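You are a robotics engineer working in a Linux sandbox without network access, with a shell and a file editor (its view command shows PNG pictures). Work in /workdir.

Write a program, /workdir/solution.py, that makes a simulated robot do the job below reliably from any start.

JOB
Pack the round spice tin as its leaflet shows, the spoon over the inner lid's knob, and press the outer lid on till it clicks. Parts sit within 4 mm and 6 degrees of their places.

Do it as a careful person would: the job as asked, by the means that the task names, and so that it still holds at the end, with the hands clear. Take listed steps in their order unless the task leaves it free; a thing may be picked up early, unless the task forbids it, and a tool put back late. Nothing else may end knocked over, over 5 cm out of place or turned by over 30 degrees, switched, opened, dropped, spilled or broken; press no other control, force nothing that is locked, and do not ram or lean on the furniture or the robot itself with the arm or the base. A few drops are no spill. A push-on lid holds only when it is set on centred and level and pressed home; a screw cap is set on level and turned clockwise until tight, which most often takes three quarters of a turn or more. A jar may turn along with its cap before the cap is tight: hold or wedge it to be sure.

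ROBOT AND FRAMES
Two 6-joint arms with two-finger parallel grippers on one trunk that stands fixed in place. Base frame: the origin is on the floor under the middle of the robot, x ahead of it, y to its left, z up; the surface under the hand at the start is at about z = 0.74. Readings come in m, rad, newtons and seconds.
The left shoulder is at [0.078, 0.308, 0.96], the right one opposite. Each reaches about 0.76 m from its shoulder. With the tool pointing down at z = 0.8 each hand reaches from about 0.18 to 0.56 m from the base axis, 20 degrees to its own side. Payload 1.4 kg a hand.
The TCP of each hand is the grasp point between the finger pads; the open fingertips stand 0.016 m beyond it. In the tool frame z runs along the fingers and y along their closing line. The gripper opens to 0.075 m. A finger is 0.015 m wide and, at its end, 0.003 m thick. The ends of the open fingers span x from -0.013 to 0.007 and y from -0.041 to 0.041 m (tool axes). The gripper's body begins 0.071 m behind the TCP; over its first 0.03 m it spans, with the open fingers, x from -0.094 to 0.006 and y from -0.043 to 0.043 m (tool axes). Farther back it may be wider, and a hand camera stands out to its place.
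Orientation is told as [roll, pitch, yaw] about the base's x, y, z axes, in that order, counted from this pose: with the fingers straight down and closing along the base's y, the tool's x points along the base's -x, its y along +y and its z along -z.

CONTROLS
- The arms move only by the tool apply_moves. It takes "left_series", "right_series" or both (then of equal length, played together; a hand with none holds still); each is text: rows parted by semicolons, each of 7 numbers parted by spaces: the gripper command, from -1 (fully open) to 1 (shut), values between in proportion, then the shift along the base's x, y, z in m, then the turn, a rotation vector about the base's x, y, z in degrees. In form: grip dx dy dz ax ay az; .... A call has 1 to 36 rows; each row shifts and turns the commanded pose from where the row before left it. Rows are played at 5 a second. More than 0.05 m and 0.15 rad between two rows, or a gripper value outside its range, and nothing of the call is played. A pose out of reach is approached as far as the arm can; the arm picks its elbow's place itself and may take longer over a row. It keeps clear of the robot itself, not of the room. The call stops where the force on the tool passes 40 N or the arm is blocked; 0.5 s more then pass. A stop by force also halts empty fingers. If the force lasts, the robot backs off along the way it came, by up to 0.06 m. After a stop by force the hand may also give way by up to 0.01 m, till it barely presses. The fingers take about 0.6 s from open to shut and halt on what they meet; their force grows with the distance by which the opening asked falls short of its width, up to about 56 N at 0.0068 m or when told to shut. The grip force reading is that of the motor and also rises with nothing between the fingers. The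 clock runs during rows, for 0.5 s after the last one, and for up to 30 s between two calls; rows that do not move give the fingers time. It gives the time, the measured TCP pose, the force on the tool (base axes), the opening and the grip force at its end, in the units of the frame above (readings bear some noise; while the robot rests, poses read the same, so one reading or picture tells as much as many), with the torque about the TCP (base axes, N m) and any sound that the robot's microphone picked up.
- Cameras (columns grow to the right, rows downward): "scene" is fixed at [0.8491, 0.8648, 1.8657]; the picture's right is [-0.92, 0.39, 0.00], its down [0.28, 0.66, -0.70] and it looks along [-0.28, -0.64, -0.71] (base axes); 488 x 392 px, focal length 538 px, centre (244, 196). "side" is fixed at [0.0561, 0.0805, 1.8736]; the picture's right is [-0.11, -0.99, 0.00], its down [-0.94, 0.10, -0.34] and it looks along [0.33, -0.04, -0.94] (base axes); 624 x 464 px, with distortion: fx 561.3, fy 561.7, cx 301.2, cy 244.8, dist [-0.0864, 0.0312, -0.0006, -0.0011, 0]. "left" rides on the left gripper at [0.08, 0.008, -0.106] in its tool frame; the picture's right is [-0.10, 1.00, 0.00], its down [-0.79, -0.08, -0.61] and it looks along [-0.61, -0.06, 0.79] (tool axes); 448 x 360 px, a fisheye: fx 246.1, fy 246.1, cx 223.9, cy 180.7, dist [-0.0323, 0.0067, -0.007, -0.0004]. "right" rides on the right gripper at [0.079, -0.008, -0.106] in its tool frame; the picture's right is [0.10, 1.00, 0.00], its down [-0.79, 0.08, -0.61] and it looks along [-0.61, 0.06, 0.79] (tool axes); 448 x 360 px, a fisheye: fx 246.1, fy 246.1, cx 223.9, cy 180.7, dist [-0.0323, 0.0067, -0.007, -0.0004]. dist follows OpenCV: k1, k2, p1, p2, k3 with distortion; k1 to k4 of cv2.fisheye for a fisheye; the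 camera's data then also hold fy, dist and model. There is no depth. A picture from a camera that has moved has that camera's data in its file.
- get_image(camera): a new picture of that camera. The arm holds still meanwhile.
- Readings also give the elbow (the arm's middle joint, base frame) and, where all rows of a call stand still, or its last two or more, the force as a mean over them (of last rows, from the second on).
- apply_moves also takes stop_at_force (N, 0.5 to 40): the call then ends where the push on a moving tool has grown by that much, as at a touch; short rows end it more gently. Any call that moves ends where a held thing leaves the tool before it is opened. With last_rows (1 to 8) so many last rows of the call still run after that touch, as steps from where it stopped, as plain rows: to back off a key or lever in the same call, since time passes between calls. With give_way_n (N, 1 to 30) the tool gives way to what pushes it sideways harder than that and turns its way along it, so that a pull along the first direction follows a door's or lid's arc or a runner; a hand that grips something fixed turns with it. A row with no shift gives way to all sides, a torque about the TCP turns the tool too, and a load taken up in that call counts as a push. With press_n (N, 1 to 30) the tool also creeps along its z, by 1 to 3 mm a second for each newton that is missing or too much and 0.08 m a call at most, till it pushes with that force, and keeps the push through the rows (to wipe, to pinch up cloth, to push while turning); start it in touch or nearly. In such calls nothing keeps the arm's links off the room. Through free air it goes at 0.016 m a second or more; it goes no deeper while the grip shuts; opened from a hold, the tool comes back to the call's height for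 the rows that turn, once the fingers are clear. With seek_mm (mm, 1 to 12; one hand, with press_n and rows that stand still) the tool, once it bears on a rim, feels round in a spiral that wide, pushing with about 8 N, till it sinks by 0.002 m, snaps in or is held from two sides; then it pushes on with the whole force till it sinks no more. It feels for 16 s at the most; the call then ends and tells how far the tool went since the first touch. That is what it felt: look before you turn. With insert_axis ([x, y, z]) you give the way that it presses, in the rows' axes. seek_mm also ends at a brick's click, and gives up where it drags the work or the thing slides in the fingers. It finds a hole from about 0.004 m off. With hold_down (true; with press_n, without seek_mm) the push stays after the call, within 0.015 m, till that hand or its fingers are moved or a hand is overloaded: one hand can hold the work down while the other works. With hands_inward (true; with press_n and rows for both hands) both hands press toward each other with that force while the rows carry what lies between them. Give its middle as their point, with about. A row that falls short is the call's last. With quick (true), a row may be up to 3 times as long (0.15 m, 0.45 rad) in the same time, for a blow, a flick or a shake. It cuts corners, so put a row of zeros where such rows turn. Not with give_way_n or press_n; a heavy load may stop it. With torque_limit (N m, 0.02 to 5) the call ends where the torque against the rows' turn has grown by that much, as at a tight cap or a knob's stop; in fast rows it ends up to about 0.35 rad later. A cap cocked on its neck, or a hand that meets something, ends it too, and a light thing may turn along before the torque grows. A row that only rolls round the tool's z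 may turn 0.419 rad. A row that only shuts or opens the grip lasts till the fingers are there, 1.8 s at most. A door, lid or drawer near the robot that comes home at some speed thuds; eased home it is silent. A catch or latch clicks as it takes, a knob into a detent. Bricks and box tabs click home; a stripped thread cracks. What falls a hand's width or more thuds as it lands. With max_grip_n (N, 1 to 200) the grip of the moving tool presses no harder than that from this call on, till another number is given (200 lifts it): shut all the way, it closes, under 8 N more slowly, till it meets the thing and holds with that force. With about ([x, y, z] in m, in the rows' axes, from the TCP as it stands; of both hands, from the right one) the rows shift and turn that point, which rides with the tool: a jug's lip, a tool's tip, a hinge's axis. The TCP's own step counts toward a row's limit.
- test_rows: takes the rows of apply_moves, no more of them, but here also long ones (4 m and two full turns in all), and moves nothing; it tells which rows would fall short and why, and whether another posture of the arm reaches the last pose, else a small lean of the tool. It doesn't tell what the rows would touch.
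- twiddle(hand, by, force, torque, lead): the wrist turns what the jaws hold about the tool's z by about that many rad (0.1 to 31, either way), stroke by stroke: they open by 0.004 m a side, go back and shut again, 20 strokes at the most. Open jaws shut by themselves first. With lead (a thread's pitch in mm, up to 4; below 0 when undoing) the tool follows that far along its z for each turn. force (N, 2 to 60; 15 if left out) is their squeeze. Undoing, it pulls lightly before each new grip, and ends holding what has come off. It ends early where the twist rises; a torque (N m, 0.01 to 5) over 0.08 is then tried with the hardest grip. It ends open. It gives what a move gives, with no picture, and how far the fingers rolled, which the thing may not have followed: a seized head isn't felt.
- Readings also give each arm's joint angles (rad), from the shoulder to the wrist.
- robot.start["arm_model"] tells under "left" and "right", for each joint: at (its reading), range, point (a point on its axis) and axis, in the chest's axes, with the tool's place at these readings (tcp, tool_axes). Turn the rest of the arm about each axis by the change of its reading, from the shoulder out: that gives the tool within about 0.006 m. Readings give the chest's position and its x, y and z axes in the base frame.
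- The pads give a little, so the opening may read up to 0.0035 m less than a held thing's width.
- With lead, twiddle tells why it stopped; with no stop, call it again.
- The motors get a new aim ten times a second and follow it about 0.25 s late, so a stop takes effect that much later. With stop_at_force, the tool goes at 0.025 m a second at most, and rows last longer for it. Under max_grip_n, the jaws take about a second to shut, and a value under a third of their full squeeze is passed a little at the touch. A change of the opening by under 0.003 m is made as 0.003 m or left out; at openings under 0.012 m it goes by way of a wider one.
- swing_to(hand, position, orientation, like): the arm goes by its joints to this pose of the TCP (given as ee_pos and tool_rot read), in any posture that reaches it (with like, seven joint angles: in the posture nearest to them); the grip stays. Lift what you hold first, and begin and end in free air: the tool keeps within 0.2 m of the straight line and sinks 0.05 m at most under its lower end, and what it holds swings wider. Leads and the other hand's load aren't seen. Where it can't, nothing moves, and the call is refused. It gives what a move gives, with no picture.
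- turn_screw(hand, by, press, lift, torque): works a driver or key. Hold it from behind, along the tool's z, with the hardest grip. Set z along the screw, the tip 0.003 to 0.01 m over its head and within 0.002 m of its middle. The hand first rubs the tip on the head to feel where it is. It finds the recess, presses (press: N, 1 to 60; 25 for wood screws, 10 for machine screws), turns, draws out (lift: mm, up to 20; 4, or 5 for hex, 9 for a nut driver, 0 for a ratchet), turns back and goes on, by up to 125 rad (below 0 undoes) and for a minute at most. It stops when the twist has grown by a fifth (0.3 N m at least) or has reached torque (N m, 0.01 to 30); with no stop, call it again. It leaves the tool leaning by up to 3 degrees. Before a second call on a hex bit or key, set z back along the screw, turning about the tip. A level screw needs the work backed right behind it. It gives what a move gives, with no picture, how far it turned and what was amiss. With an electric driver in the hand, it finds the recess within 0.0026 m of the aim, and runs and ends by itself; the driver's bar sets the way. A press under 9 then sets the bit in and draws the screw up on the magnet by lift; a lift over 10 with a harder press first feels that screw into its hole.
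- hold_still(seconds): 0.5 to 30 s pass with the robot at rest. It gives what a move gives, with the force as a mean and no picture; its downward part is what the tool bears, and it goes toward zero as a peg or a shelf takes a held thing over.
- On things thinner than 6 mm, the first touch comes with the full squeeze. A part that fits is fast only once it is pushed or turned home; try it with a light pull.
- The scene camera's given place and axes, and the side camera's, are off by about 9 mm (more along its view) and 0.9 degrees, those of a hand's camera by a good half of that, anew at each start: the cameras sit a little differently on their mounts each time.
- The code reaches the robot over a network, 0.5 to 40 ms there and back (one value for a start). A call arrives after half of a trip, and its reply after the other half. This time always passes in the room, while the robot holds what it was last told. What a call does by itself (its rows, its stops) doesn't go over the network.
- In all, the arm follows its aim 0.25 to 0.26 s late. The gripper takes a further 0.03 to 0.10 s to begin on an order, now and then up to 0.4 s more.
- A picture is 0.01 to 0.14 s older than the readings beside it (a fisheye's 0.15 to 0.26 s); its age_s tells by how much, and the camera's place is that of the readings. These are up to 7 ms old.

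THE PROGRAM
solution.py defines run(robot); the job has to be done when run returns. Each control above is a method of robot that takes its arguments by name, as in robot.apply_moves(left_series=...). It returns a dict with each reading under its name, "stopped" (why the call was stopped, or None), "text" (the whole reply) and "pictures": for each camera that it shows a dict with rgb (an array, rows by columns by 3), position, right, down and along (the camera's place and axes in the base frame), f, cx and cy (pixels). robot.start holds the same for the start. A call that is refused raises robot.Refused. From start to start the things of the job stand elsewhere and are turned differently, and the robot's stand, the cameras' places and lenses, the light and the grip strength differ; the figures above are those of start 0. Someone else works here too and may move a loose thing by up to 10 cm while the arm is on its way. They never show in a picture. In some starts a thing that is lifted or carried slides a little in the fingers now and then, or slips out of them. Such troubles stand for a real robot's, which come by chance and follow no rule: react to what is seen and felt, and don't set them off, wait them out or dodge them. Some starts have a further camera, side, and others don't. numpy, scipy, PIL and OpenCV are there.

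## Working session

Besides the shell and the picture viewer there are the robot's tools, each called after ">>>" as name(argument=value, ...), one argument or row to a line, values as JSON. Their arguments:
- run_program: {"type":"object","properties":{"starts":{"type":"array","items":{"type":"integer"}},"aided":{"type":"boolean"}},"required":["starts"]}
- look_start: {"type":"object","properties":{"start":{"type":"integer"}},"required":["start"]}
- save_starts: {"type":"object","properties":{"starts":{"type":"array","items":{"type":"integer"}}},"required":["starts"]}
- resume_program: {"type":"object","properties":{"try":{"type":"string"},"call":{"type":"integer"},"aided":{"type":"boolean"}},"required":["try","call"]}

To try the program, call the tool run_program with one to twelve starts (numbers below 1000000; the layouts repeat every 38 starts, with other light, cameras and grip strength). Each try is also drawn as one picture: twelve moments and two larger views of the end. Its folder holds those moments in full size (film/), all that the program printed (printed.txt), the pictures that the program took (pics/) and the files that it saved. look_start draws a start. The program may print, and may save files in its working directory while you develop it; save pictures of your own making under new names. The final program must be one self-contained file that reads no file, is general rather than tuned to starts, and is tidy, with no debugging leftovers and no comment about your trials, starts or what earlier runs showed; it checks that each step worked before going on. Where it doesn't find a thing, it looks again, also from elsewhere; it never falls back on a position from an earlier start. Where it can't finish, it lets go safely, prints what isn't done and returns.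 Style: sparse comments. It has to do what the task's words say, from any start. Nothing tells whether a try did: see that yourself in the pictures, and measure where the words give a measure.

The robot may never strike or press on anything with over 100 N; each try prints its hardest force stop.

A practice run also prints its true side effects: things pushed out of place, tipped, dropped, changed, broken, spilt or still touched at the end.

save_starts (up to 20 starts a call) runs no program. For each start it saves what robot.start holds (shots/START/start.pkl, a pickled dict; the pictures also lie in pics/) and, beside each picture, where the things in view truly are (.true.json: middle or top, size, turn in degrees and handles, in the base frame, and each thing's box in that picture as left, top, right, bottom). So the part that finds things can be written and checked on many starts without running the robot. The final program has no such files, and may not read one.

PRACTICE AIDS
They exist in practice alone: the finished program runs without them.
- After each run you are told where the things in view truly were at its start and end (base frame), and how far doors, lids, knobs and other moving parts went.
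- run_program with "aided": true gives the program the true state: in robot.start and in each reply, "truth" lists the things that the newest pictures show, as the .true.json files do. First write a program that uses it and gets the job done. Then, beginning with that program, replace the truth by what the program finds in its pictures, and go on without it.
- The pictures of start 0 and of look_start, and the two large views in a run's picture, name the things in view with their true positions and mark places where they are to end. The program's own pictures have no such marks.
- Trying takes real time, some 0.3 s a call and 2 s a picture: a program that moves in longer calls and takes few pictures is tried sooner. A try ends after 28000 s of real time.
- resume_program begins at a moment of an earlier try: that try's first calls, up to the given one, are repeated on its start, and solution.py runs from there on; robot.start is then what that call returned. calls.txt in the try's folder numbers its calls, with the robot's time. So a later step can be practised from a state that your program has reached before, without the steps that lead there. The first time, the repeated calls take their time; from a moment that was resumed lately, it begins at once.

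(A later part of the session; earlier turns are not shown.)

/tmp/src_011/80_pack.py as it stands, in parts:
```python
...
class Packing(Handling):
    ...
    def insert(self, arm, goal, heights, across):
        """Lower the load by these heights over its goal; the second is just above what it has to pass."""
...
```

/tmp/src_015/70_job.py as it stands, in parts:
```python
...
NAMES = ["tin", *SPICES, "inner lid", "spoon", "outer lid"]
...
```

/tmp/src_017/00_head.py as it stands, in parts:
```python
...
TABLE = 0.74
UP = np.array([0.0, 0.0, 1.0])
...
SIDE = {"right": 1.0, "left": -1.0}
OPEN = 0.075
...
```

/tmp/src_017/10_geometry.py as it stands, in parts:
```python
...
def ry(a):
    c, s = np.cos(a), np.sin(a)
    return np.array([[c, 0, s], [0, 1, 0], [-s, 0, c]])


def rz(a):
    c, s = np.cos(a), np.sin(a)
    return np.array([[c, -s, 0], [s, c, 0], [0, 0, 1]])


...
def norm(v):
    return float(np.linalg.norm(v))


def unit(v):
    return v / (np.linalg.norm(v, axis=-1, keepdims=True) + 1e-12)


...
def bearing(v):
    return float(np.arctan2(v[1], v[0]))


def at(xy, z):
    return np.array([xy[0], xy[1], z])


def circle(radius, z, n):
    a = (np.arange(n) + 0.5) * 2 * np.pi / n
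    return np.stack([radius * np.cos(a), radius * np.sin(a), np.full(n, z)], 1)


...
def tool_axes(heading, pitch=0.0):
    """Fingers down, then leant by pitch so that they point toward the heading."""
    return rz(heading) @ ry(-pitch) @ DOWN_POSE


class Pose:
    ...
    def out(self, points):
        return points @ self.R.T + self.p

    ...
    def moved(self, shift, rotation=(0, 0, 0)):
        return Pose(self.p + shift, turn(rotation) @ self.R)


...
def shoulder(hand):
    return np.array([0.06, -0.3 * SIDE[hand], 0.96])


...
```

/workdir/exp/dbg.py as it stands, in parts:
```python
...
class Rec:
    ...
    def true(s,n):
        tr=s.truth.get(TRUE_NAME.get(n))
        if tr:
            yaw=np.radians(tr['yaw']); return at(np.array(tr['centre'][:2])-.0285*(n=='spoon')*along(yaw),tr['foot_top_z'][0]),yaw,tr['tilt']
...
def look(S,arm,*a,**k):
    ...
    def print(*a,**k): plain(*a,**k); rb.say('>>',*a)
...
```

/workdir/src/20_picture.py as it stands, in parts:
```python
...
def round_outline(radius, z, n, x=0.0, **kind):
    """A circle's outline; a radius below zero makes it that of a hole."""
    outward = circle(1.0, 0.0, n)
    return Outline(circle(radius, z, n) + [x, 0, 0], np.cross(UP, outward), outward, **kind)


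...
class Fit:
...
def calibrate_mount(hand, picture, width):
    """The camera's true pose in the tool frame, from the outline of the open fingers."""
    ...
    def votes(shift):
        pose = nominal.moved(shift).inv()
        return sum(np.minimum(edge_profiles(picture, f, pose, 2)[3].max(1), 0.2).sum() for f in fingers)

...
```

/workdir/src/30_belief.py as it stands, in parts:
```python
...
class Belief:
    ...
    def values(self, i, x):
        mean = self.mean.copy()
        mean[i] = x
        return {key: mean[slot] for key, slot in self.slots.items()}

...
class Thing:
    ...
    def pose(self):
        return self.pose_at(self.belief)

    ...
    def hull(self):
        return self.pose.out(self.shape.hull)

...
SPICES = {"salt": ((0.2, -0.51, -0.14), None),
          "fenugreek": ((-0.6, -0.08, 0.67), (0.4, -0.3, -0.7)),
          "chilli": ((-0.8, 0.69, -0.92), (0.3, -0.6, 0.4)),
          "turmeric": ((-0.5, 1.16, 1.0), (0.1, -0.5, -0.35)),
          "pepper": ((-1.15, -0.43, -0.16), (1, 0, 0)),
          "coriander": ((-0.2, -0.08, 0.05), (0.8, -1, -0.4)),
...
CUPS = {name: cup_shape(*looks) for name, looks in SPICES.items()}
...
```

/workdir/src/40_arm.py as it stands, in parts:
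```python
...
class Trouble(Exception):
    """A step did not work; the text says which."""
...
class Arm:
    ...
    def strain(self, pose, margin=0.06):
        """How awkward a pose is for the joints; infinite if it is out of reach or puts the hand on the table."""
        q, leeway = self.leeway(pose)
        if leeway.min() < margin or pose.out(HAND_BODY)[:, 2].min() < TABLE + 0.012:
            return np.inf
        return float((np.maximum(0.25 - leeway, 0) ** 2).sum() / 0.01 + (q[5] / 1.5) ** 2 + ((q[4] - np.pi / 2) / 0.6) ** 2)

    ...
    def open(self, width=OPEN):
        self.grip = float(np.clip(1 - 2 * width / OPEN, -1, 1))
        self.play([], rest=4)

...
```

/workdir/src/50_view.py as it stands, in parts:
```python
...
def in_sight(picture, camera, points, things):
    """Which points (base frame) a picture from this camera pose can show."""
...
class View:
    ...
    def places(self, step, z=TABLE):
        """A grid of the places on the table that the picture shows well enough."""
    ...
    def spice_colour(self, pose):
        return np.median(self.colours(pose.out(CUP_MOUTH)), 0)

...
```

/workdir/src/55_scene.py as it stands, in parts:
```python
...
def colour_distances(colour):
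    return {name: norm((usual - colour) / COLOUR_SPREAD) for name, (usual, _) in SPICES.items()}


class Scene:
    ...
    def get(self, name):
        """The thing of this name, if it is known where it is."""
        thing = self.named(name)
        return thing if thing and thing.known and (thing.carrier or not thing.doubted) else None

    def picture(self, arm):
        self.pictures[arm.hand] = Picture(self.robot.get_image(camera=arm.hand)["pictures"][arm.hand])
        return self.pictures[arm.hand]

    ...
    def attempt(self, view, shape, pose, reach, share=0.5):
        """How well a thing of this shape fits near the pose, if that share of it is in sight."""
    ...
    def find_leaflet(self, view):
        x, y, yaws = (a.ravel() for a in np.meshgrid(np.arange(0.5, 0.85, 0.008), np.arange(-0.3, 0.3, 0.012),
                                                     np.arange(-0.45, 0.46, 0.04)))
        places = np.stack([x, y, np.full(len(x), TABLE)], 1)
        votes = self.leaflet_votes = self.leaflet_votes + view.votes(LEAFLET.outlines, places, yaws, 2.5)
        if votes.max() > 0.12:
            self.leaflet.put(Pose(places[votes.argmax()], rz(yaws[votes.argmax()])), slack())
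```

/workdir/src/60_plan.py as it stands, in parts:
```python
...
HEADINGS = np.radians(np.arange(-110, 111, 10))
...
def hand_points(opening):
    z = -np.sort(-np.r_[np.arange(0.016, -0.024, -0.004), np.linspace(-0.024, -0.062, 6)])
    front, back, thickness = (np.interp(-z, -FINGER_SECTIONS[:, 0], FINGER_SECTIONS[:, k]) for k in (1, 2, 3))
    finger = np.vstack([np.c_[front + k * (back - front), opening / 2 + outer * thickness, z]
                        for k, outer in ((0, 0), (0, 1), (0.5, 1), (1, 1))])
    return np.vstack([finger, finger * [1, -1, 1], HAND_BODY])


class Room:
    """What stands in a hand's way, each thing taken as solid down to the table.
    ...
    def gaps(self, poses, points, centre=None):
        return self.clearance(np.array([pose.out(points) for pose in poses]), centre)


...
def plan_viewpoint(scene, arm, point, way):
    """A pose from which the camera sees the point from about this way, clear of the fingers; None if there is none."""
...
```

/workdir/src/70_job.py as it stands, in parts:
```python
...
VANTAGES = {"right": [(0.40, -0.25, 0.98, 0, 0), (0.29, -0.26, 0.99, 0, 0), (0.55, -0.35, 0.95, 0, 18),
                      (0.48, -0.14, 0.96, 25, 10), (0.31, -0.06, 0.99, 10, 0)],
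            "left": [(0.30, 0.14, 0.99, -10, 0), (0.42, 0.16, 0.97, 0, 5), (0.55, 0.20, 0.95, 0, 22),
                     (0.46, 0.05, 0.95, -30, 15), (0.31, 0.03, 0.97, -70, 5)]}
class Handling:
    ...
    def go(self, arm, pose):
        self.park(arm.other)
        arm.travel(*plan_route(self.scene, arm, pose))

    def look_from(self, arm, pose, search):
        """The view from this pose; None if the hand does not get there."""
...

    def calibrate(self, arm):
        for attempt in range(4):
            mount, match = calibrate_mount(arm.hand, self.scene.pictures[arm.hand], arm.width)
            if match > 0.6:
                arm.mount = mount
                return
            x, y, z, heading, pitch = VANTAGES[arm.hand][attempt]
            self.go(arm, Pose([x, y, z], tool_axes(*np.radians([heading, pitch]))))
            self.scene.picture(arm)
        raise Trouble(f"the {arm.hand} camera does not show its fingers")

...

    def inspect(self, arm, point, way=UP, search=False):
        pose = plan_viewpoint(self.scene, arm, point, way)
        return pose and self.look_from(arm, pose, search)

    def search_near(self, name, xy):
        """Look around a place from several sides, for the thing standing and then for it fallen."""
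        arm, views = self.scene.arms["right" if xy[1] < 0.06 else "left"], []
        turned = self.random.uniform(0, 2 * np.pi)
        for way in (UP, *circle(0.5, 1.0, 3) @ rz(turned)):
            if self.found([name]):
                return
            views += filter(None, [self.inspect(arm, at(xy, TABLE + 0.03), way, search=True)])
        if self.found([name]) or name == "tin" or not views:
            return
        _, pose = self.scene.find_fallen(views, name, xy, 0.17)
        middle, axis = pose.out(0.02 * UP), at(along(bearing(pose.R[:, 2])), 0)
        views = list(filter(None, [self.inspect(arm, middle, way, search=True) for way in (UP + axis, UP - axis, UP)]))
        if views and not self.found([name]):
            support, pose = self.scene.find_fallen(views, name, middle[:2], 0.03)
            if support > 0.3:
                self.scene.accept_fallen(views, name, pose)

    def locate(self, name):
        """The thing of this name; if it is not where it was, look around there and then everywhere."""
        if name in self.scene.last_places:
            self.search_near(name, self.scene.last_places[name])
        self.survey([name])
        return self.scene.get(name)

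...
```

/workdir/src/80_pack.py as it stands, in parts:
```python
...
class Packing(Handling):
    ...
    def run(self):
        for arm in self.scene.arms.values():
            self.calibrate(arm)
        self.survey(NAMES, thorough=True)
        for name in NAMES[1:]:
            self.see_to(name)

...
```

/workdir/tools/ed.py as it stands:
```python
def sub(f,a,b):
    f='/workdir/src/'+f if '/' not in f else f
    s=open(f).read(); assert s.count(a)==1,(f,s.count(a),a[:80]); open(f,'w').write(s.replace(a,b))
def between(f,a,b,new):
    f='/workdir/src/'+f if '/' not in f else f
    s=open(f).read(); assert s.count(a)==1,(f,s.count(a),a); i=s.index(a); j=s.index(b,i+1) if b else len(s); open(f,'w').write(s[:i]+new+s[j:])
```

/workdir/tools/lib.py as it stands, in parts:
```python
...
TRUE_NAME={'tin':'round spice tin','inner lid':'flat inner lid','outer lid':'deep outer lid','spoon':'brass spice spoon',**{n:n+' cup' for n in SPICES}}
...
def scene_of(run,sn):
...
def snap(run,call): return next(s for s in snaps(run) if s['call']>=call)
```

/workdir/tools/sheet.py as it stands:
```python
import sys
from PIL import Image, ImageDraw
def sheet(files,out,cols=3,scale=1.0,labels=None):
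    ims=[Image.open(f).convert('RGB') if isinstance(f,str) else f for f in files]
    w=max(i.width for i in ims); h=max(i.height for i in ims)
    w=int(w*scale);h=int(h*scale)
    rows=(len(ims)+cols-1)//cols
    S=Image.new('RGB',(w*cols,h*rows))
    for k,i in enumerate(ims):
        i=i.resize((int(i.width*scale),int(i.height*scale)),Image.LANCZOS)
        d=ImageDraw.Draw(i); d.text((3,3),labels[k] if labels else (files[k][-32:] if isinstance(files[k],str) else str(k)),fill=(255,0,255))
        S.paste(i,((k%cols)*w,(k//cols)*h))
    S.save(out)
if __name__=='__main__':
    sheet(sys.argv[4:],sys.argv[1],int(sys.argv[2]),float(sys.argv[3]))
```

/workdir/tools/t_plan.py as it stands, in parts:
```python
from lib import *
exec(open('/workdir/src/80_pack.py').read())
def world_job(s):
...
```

View /workdir/view/a.png

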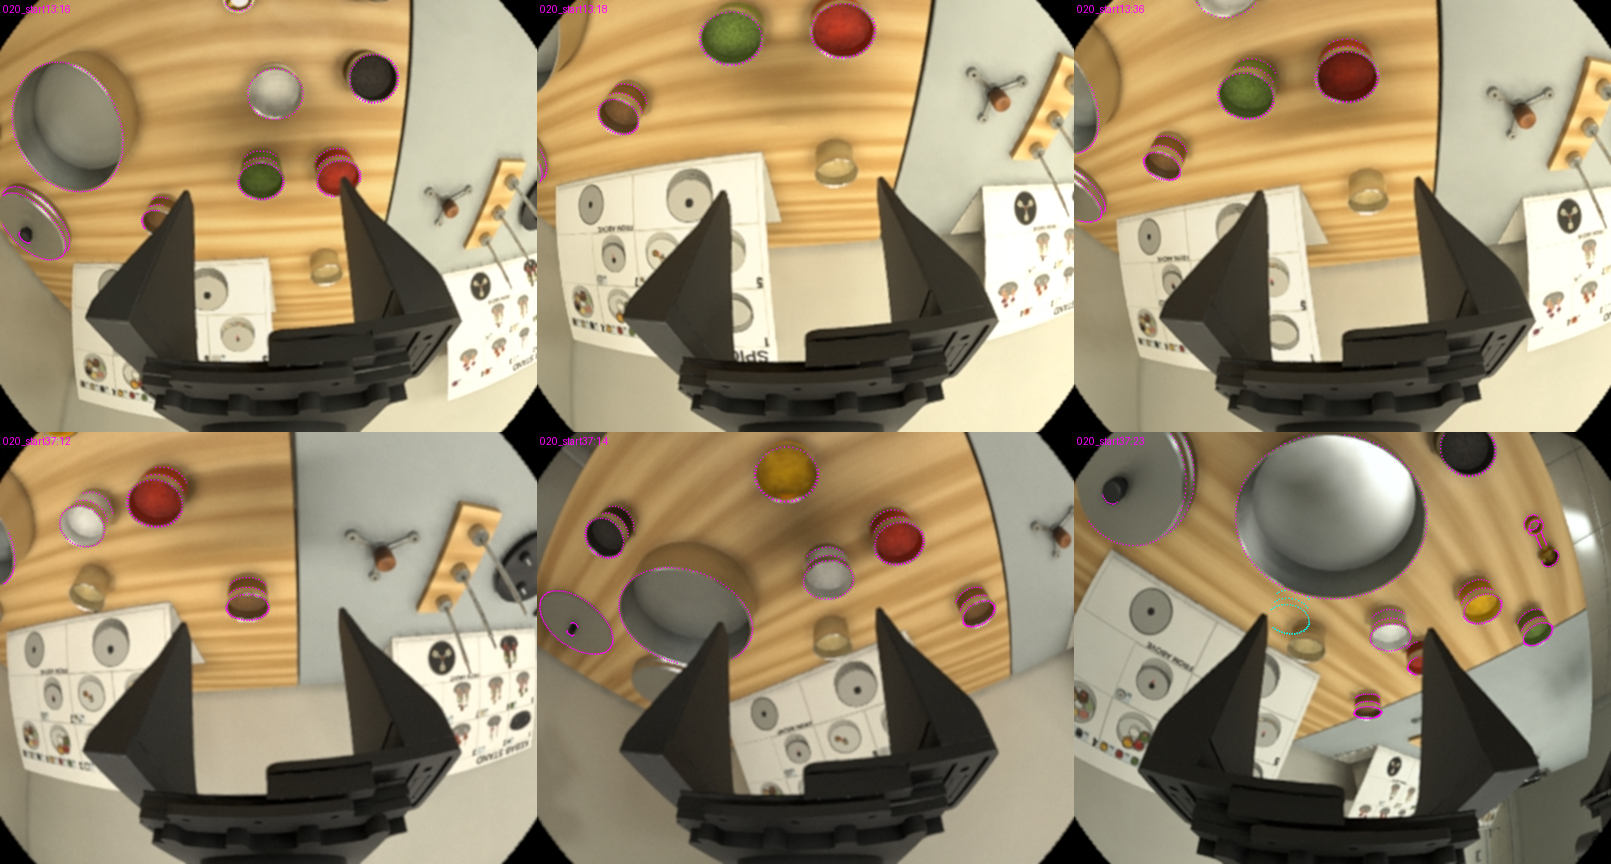

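```bash
cd /workdir/tools; export OMP_NUM_THREADS=1 OPENBLAS_NUM_THREADS=1; cat > /tmp/t13.py <<'E'
import sys; sys.path.insert(0,'/workdir/tools')
from lib import *
for run,calls in (('020_start13',(18,20,36,52)),('020_start37',(12,14,23,30,39,46))):
  for c in calls:
    sn=snap(run,c); S,arm=scene_of(run,sn); v=S.look(arm)
    T=sn['truth']; off=np.median([S.get(n).xy-np.array(T[TRUE_NAME[n]]['centre'][:2]) for n in SPICES if S.get(n) and n!='coriander'],0)
    p=at(np.array(T['coriander cup']['centre'][:2])+off,TABLE); P=v.places(.003); near=P[np.linalg.norm(P-p,axis=1)<.012]
    if not len(near): print(run,c,'not in places'); continue
    vo=v.votes([round_outline(0.027, 0.042, 20)], near, 0.0, 1.2); q=near[vo.argmax()]; col=v.spice_colour(Pose(q)); d=colour_distances(col)
    print(run,c,'vote %.2f'%vo.max(),(q-p)*1000,col,min(d,key=d.get),'%.1f'%d['coriander'],'attempt %.2f'%S.attempt(v,CUPS['coriander'],Pose(q),4,.6),'share %.2f'%v.share[S.trial])
  for h in SIDE:
    a=S.arms[h]; pose=plan_viewpoint(S,a,p+.03*UP,UP); print(h,pose and (pose.p,unit(pose.out(a.mount.p)-p)))
E
python3 /tmp/t13.py
```

```text
020_start13 18 vote 0.30 [1.14 0.47 0.  ] [-0.06 -0.09  0.02] coriander 0.7 attempt 0.68 share 1.00
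020_start13 20 vote 0.29 [-4.98 -2.71  0.  ] [-0.13 -0.05  0.02] coriander 0.6 attempt 0.56 share 1.00
020_start13 36 vote 0.31 [-1.95  0.29  0.  ] [-0.16 -0.07  0.02] coriander 0.4 attempt 0.65 share 1.00
020_start13 52 vote 0.26 [-2.07  0.15  0.  ] [-0.22 -0.04  0.02] coriander 0.5 attempt 0.68 share 0.65
right None
left (array([0.66, 0.24, 0.87]), array([-0.75,  0.11,  0.66]))
020_start37 12 vote 0.25 [-2.96  1.22  0.  ] [-0.11 -0.08  0.05] coriander 0.3 attempt 0.65 share 1.00
020_start37 14 vote 0.28 [-2.78  1.56  0.  ] [-0.02 -0.08  0.04] coriander 0.7 attempt 0.62 share 1.00
020_start37 23 vote 0.35 [ 0.47 -1.61  0.  ] [-0.08 -0.08  0.05] coriander 0.5 attempt 0.58 share 1.00
020_start37 30 not in places
020_start37 39 vote 0.30 [-2.5  -1.34  0.  ] [-0.07 -0.07  0.05] coriander 0.5 attempt 0.40 share 1.00
020_start37 46 not in places
right (array([ 0.59, -0.07,  0.87]), array([-0.69, -0.33,  0.64]))
left (array([ 0.54, -0.02,  0.87]), array([-0.57,  0.53,  0.63]))
```

```bash
cd /workdir/tools; export OMP_NUM_THREADS=1 OPENBLAS_NUM_THREADS=1; cat > /tmp/e3.py <<'E'
import sys; sys.path.insert(0,'/workdir/tools')
from ed import *
between('60_plan.py','def plan_viewpoint(',None,'''def plan_viewpoint(scene, arm, point, way):
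    """A pose from which the camera sees the point from about this way, clear of the fingers; None if there is none."""
    room, points, outward = Room(scene), hand_points(OPEN), bearing(point - shoulder(arm.hand))
    aims = unit(np.array([[0, -0.33, 1], [0, -0.55, 1], [0.5, -0.3, 1], [-0.5, -0.3, 1], [0.8, 0, 1], [-0.8, 0, 1]]))
    options, best = [], (np.inf, None)
    for heading, pitch, lean, aim in itertools.product(HEADINGS[1::2], np.radians([-15, 0, 12, 24, 36]), (0, 0.4), aims):
        R = rz(outward) @ ry(-lean) @ tool_axes(heading, pitch)
        tool = Pose(point - R @ arm.mount.out(0.24 * aim), R)
        tool = tool.moved(max(0.0, TABLE + 0.115 - tool.out(points)[:, 2].min()) * UP)
        aside = norm(unit(tool.out(arm.mount.p) - point) - unit(way))
        options.append(((pitch / 0.4) ** 2 + 5 * lean + 3 * aim[0] ** 2 + (aside / 0.12) ** 2, tool))
    for cost, tool in sorted(options, key=lambda option: option[0]):
        if cost < best[0] and cost + arm.strain(tool) < best[0] and room.gaps([tool], points)[0] > 0.02:
            shown = in_sight(scene.pictures[arm.hand], tool @ arm.mount, point + circle(0.04, 0.0, 12), [])
            best = min(best, (cost + arm.strain(tool) + 30 * (1 - shown.mean()), tool), key=lambda option: option[0])
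    return best[1]
''')
E
cat > t_vp.py <<'E'
from t_plan import *
for s in (13,37):
    J=world_job(s); S=J.scene; t0=time.time(); print('leaflet',S.leaflet.known and S.leaflet.pose.p)
    for x in (.22,.38,.54,.62,.70,.75):
        row=''
        for y in (-.4,-.24,-.08,.08,.24):
            a=S.arms['right' if y<.06 else 'left']; p=np.array([x,y,TABLE+.03]); v=plan_viewpoint(S,a,p,UP)
            if v: e=v.out(a.mount.p)-p; row+=' | up %.2f d %.2f s %.1f'%(unit(e)[2],norm(e),in_sight(S.pictures[a.hand],v@a.mount,p+circle(.04,0,12),[]).mean())
            else: row+=' | -                   '
        print(x,row)
    print(time.time()-t0)
E
python3 t_vp.py; python3 /tmp/e3.py; python3 t_vp.py
```

```text
leaflet False
0.22  | up 1.00 d 0.24 s 1.0 | up 1.00 d 0.24 s 1.0 | up 1.00 d 0.24 s 1.0 | up 1.00 d 0.24 s 1.0 | up 1.00 d 0.24 s 1.0
0.38  | up 1.00 d 0.24 s 1.0 | up 1.00 d 0.24 s 1.0 | up 1.00 d 0.24 s 1.0 | up 1.00 d 0.24 s 1.0 | up 1.00 d 0.24 s 1.0
0.54  | up 1.00 d 0.24 s 1.0 | up 1.00 d 0.24 s 1.0 | up 0.91 d 0.25 s 1.0 | up 0.91 d 0.25 s 1.0 | up 1.00 d 0.24 s 1.0
0.62  | up 0.77 d 0.25 s 1.0 | up 0.91 d 0.25 s 1.0 | up 0.91 d 0.25 s 1.0 | up 0.91 d 0.25 s 1.0 | up 0.91 d 0.25 s 1.0
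0.7  | up 0.58 d 0.24 s 1.0 | up 0.71 d 0.24 s 1.0 | up 0.58 d 0.24 s 1.0 | up 0.58 d 0.24 s 1.0 | up 0.71 d 0.24 s 1.0
0.75  | up 0.56 d 0.26 s 1.0 | up 0.56 d 0.26 s 1.0 | -                    | -                    | up 0.56 d 0.26 s 1.0
0.840630292892456
leaflet False
0.22  | up 1.00 d 0.24 s 1.0 | up 1.00 d 0.24 s 1.0 | up 1.00 d 0.24 s 1.0 | up 1.00 d 0.24 s 1.0 | up 1.00 d 0.24 s 1.0
0.38  | up 1.00 d 0.24 s 1.0 | up 1.00 d 0.24 s 1.0 | up 1.00 d 0.24 s 1.0 | up 1.00 d 0.24 s 1.0 | up 1.00 d 0.24 s 1.0
0.54  | up 1.00 d 0.24 s 1.0 | up 1.00 d 0.24 s 1.0 | up 0.91 d 0.25 s 1.0 | up 0.91 d 0.25 s 1.0 | up 1.00 d 0.24 s 1.0
0.62  | up 0.91 d 0.25 s 1.0 | up 0.91 d 0.25 s 1.0 | up 0.91 d 0.25 s 1.0 | up 0.91 d 0.25 s 1.0 | up 0.91 d 0.25 s 1.0
0.7  | up 0.58 d 0.24 s 1.0 | up 0.71 d 0.24 s 1.0 | up 0.58 d 0.24 s 1.0 | up 0.58 d 0.24 s 1.0 | up 0.71 d 0.24 s 1.0
0.75  | up 0.56 d 0.26 s 1.0 | up 0.56 d 0.26 s 1.0 | -                    | -                    | up 0.56 d 0.26 s 1.0
0.8321278095245361
leaflet False
0.22  | up 1.00 d 0.24 s 1.0 | up 1.00 d 0.24 s 1.0 | up 1.00 d 0.24 s 1.0 | up 1.00 d 0.24 s 1.0 | up 1.00 d 0.24 s 1.0
0.38  | up 1.00 d 0.24 s 1.0 | up 1.00 d 0.24 s 1.0 | up 1.00 d 0.24 s 1.0 | up 1.00 d 0.24 s 1.0 | up 1.00 d 0.24 s 1.0
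0.54  | up 1.00 d 0.24 s 1.0 | up 1.00 d 0.24 s 1.0 | up 1.00 d 0.24 s 1.0 | up 1.00 d 0.24 s 1.0 | up 1.00 d 0.24 s 1.0
0.62  | up 0.94 d 0.25 s 1.0 | up 0.94 d 0.25 s 1.0 | up 0.94 d 0.25 s 1.0 | up 0.94 d 0.25 s 1.0 | up 0.94 d 0.25 s 1.0
0.7  | up 0.93 d 0.24 s 1.0 | up 0.93 d 0.24 s 1.0 | up 0.81 d 0.29 s 0.9 | up 0.81 d 0.29 s 0.9 | up 0.93 d 0.24 s 1.0
0.75  | up 0.69 d 0.31 s 1.0 | up 0.81 d 0.29 s 0.9 | up 0.81 d 0.29 s 0.9 | up 0.81 d 0.29 s 0.9 | up 0.81 d 0.29 s 0.9
1.1061127185821533
leaflet False
0.22  | up 1.00 d 0.24 s 1.0 | up 1.00 d 0.24 s 1.0 | up 1.00 d 0.24 s 1.0 | up 1.00 d 0.24 s 1.0 | up 1.00 d 0.24 s 1.0
0.38  | up 1.00 d 0.24 s 1.0 | up 1.00 d 0.24 s 1.0 | up 1.00 d 0.24 s 1.0 | up 1.00 d 0.24 s 1.0 | up 1.00 d 0.24 s 1.0
0.54  | up 1.00 d 0.24 s 1.0 | up 1.00 d 0.24 s 1.0 | up 1.00 d 0.24 s 1.0 | up 1.00 d 0.24 s 1.0 | up 1.00 d 0.24 s 1.0
0.62  | up 0.94 d 0.25 s 1.0 | up 0.94 d 0.25 s 1.0 | up 0.94 d 0.25 s 1.0 | up 0.94 d 0.25 s 1.0 | up 0.94 d 0.25 s 1.0
0.7  | up 0.93 d 0.24 s 1.0 | up 0.93 d 0.24 s 1.0 | up 0.81 d 0.29 s 0.9 | up 0.81 d 0.29 s 0.9 | up 0.93 d 0.24 s 1.0
0.75  | up 0.81 d 0.29 s 0.9 | up 0.81 d 0.29 s 0.9 | up 0.81 d 0.29 s 0.9 | up 0.81 d 0.29 s 0.9 | up 0.81 d 0.29 s 0.9
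1.0953264236450195
```

```bash
cd /workdir/tools; export OMP_NUM_THREADS=1 OPENBLAS_NUM_THREADS=1; cat > /tmp/e4.py <<'E'
import sys; sys.path.insert(0,'/workdir/tools')
from ed import *
between('70_job.py','    def calibrate(self, arm):','    def inspect(self','''    def vantages(self, arm):
        """The poses from which a hand looks over the table, each leant as far as the wrist needs."""
        for x, y, z, heading, pitch in VANTAGES[arm.hand]:
            poses = [Pose([x, y, z - k / 100], tool_axes(*np.radians([heading, pitch + 4 * k]))) for k in range(4)]
            for pose in poses:
                if arm.strain(pose) < np.inf and Room(self.scene).gaps([pose], hand_points(OPEN))[0] > 0.02:
                    yield pose
                    break

    def calibrate(self, arm):
        for pose in self.vantages(arm):
            mount, match = calibrate_mount(arm.hand, self.scene.pictures[arm.hand], arm.width)
            if match > 0.6:
                arm.mount = mount
                return
            self.go(arm, pose)
            self.scene.picture(arm)
        raise Trouble(f"the {arm.hand} camera does not show its fingers")

    def survey(self):
        """Look over the whole table with both hands."""
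        for arm in self.scene.arms.values():
            for pose in self.vantages(arm):
                view = self.look_from(arm, pose, search=True)
                if view:
                    self.scene.find_leaflet(view)
        self.sweep(NAMES, 3)

    def found(self, names):
        return all(thing and (thing.carrier or thing.sightings > 1) for thing in map(self.scene.get, names))

    def arm_for(self, xy):
        return self.scene.arms["right" if xy[1] < 0.06 else "left"]

    def sweep(self, names, rounds):
        """Look at the table part by part from near, and again at what was only glimpsed, till these things are found."""
        for y, x in list(itertools.product((0.24, 0.10, -0.08, -0.24, -0.40), (0.69, 0.54, 0.39, 0.25))) * rounds:
            for name in names:
                thing = self.scene.get(name)
                if thing and not self.found([name]):
                    self.inspect(self.arm_for(thing.xy), thing.hull.mean(0), search=True)
            if self.found(names):
                return
            xy = [x, y] + self.random.uniform(-0.03, 0.03, 2)
            self.inspect(self.arm_for(xy), at(xy, TABLE + 0.03), search=True)
        if not self.found(names):
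            raise Trouble("not found: " + ", ".join(name for name in names if not self.found([name])))

''')
sub('70_job.py','''        arm, views = self.scene.arms["right" if xy[1] < 0.06 else "left"], []
        turned = self.random.uniform(0, 2 * np.pi)
''','''        arm, views, turned = self.arm_for(xy), [], self.random.uniform(0, 2 * np.pi)
''')
sub('70_job.py','''        self.survey([name])
''','''        self.sweep([name], 1)
''')
sub('80_pack.py','''        self.survey(NAMES, thorough=True)
''','''        self.survey()
''')
E
python3 /tmp/e4.py; cd ..; python3 tools/build.py exp/dbg.py; tools/tr.sh 020_start3 270 400 nomv | grep -E "NUDGE|nudge|release|>>" | cut -c1-150
```

```text
311 r release                coria est[ 37.5  45.6   4.3] m0.92/0.86 err[ -0.5  -0.4   0.3] t0 F[ -0.3   0.6  -1.4] w60.9 0.1s 
329 l release<set_down<fetch cumin est[-214.8  68.4   0.5] m0.98/0.68 err[  0.2   0.4   0.5] t0 F[ -0.2   0.6  -1.0] w72.8 0.2s 
355 r release                cumin est[ 56.5  -9.7   4.1] m1.00/0.51 err[  0.5  -0.7   0.1] t0 F[ -0.1   0.4  -0.2] w59.6 0.7s 
355 NUDGE salt [  2.4  -0.5  -0.5]
358 r nudge<nudge<tidy       salt  est[ -2.6   0.5   4.5] m0.90/0.47 err[  1.4  -0.5   0.5] t0 F[ -0.7  -1.3   0.2] w21.6 0.3s 
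365 r nudge<nudge<tidy       salt  est[ -1.7  -0.7   4.3] m0.92/0.56 err[  1.3  -0.7   0.3] t0 F[  0.7   0.9   0.1] w21.6 0.3s 
388 r release                inner est[ -1.1   0.1  46.6] m0.98/0.58 err[  0.9   0.1   0.6] t0 F[  0.1   0.1  -0.5] w27.1 0.1s 
```

View /workdir/runs/020_start28/film.png

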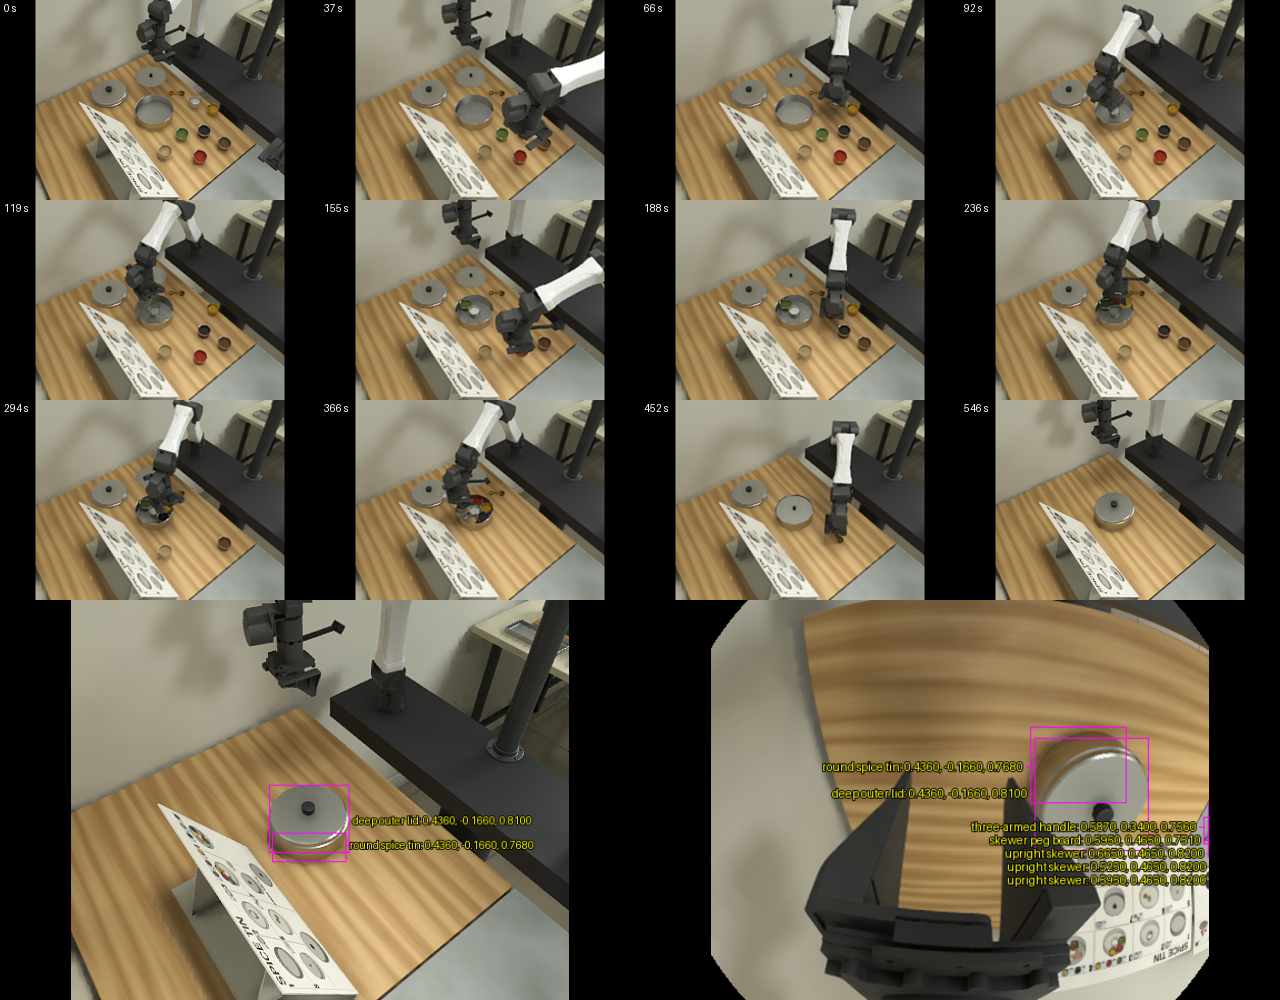

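```bash
cd /workdir; cat tools/t_mark.py | head -30; ls view pics | head -60; python3 -c "
import json,glob
d=json.load(open(glob.glob('shots/28/pics/*scene.true.json')[0])); print([k for k in d]); print([ {k:v for k,v in t.items()} for t in d['things'] if 'tin' in t['name']])"
```

```text
from lib import *
D=anch('010*'); A={k:[] for k in ('floor','out','in')}
for d in D:
    tr=d['T'].get(TRUE_NAME['tin'])
    if not tr or d['match'].get('tin',0)<.7: continue
    P=Pose(at(tr['centre'],TABLE),rz(np.radians(tr['yaw']))); W=world(d); cam=d['cam']
    for k,pts in (('floor',np.stack([circle(r,.004,360) for r in np.linspace(.002,.086,40)])),('out',np.stack([circle(.09,z,360) for z in np.linspace(.055,.001,40)])),('in',np.stack([circle(.087,z,360) for z in np.linspace(.055,.005,40)]))):
        Q=P.out(pts); uv=d['pic'].pixels(cam.into(Q)); im=sample(d['pic'].rgb,uv); ok=d['pic'].shows(uv)
        rad=unit((Q-P.p)*[1,1,0]); f=(unit(cam.p-Q)*rad).sum(-1)
        if k=='out': ok&=f>.2
        else:
            ok&=~W['tin'].hides(Q.reshape(-1,3),cam.p).reshape(ok.shape)
            if k=='in': ok&=f<-.2
        if ok.sum()>500: A[k].append(np.where(ok[...,None],im/np.median(im[ok],0)*128,np.nan))
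im=np.vstack([np.nan_to_num(np.nanmedian(A[k],0)) for k in A]); print({k:len(v) for k,v in A.items()})
Image.fromarray(cv2.resize(im.clip(0,255).astype(np.uint8),None,fx=3,fy=3)).save('/workdir/view/a.png')
pics:

view:
a.png
b.png
leaf0.png
leaf1.png
leaf10.png
leaf11.png
leaf12.png
leaf13.png
leaf14.png
leaf15.png
leaf16.png
leaf17.png
leaf18.png
leaf19.png
leaf2.png
leaf20.png
leaf21.png
leaf22.png
leaf23.png
leaf24.png
leaf25.png
leaf26.png
leaf27.png
leaf28.png
leaf29.png
leaf3.png
leaf30.png
leaf31.png
leaf33.png
leaf34.png
leaf35.png
leaf36.png
leaf37.png
leaf4.png
leaf5.png
leaf6.png
leaf7.png
leaf8.png
leaf9.png
['time_s', 'things']
[{'name': 'round spice tin', 'centre': [0.435, -0.166, 0.768], 'size': [0.18, 0.18, 0.056], 'yaw': 174.0, 'tilt': 0, 'foot_top_z': [0.74, 0.796], 'box': [195, 185, 270, 256]}]
```

```bash
cd /workdir; ls; ls src exp tools runs | head -150; wc -l src/*.py solution.py
```

```text
exp
pics
runs
shots
solution.py
src
start0
tools
view
exp:
aid.py
base.py
dbg.py
drop.py
drop2.py
drop3.py
e1.py
e2.py
e3.py
e4.py
e5.py
kin.py
rec.py
wrist.py

runs:
003_start2
004_start2
005_start2
006_start0
006_start12
006_start21
006_start7
007_start0
007_start12
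007_start7
008_start2
009_start0
010_start1
010_start12
010_start14
010_start17
010_start23
010_start26
010_start3
010_start30
010_start5
010_start9
011_start0
011_start2
011_start5
011_start9
012_start0
012_start5
013_start0
013_start17
013_start2
013_start3
013_start5
013_start9
014_start0
014_start1
014_start12
014_start17
014_start2
014_start27
014_start3
014_start4
014_start6
014_start7
014_start8
014_start9
015_start0
015_start1
015_start10
015_start11
015_start14
015_start16
015_start2
015_start5
016_start18
016_start19
016_start20
016_start3
016_start6
016_start7
017_start1
017_start17
017_start24
017_start29
017_start33
017_start9
018_start29
019_start29
020_start12
020_start13
020_start17
020_start27
020_start28
020_start29
020_start3
020_start30
020_start33
020_start34
020_start35
020_start37

src:
00_head.py
10_geometry.py
20_picture.py
30_belief.py
40_arm.py
50_view.py
55_scene.py
60_plan.py
70_job.py
80_pack.py
90_run.py

tools:
all_find.sh
anchored.py
build.py
cam.py
collect.py
ed.py
fallen_cases.py
finger.npy
fingers.py
free_cam.py
kin.py
leaf.py
lib.py
raw.py
replay.py
sheet.py
show.py
stack.py
stops.py
t_a.py
t_ba.py
t_band.py
t_box.py
t_cap.py
t_contrast.py
t_e2.py
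t_e3.py
t_e4.py
t_edge.py
t_ends.py
t_ends2.py
t_ends3.py
t_err.py
t_err2.py
t_fallen.py
t_find.py
t_fric.py
t_fric2.py
    17 src/00_head.py
   134 src/10_geometry.py
   288 src/20_picture.py
   250 src/30_belief.py
   200 src/40_arm.py
   183 src/50_view.py
   271 src/55_scene.py
   213 src/60_plan.py
   246 src/70_job.py
   194 src/80_pack.py
    10 src/90_run.py
  2091 solution.py
  4097 total
```

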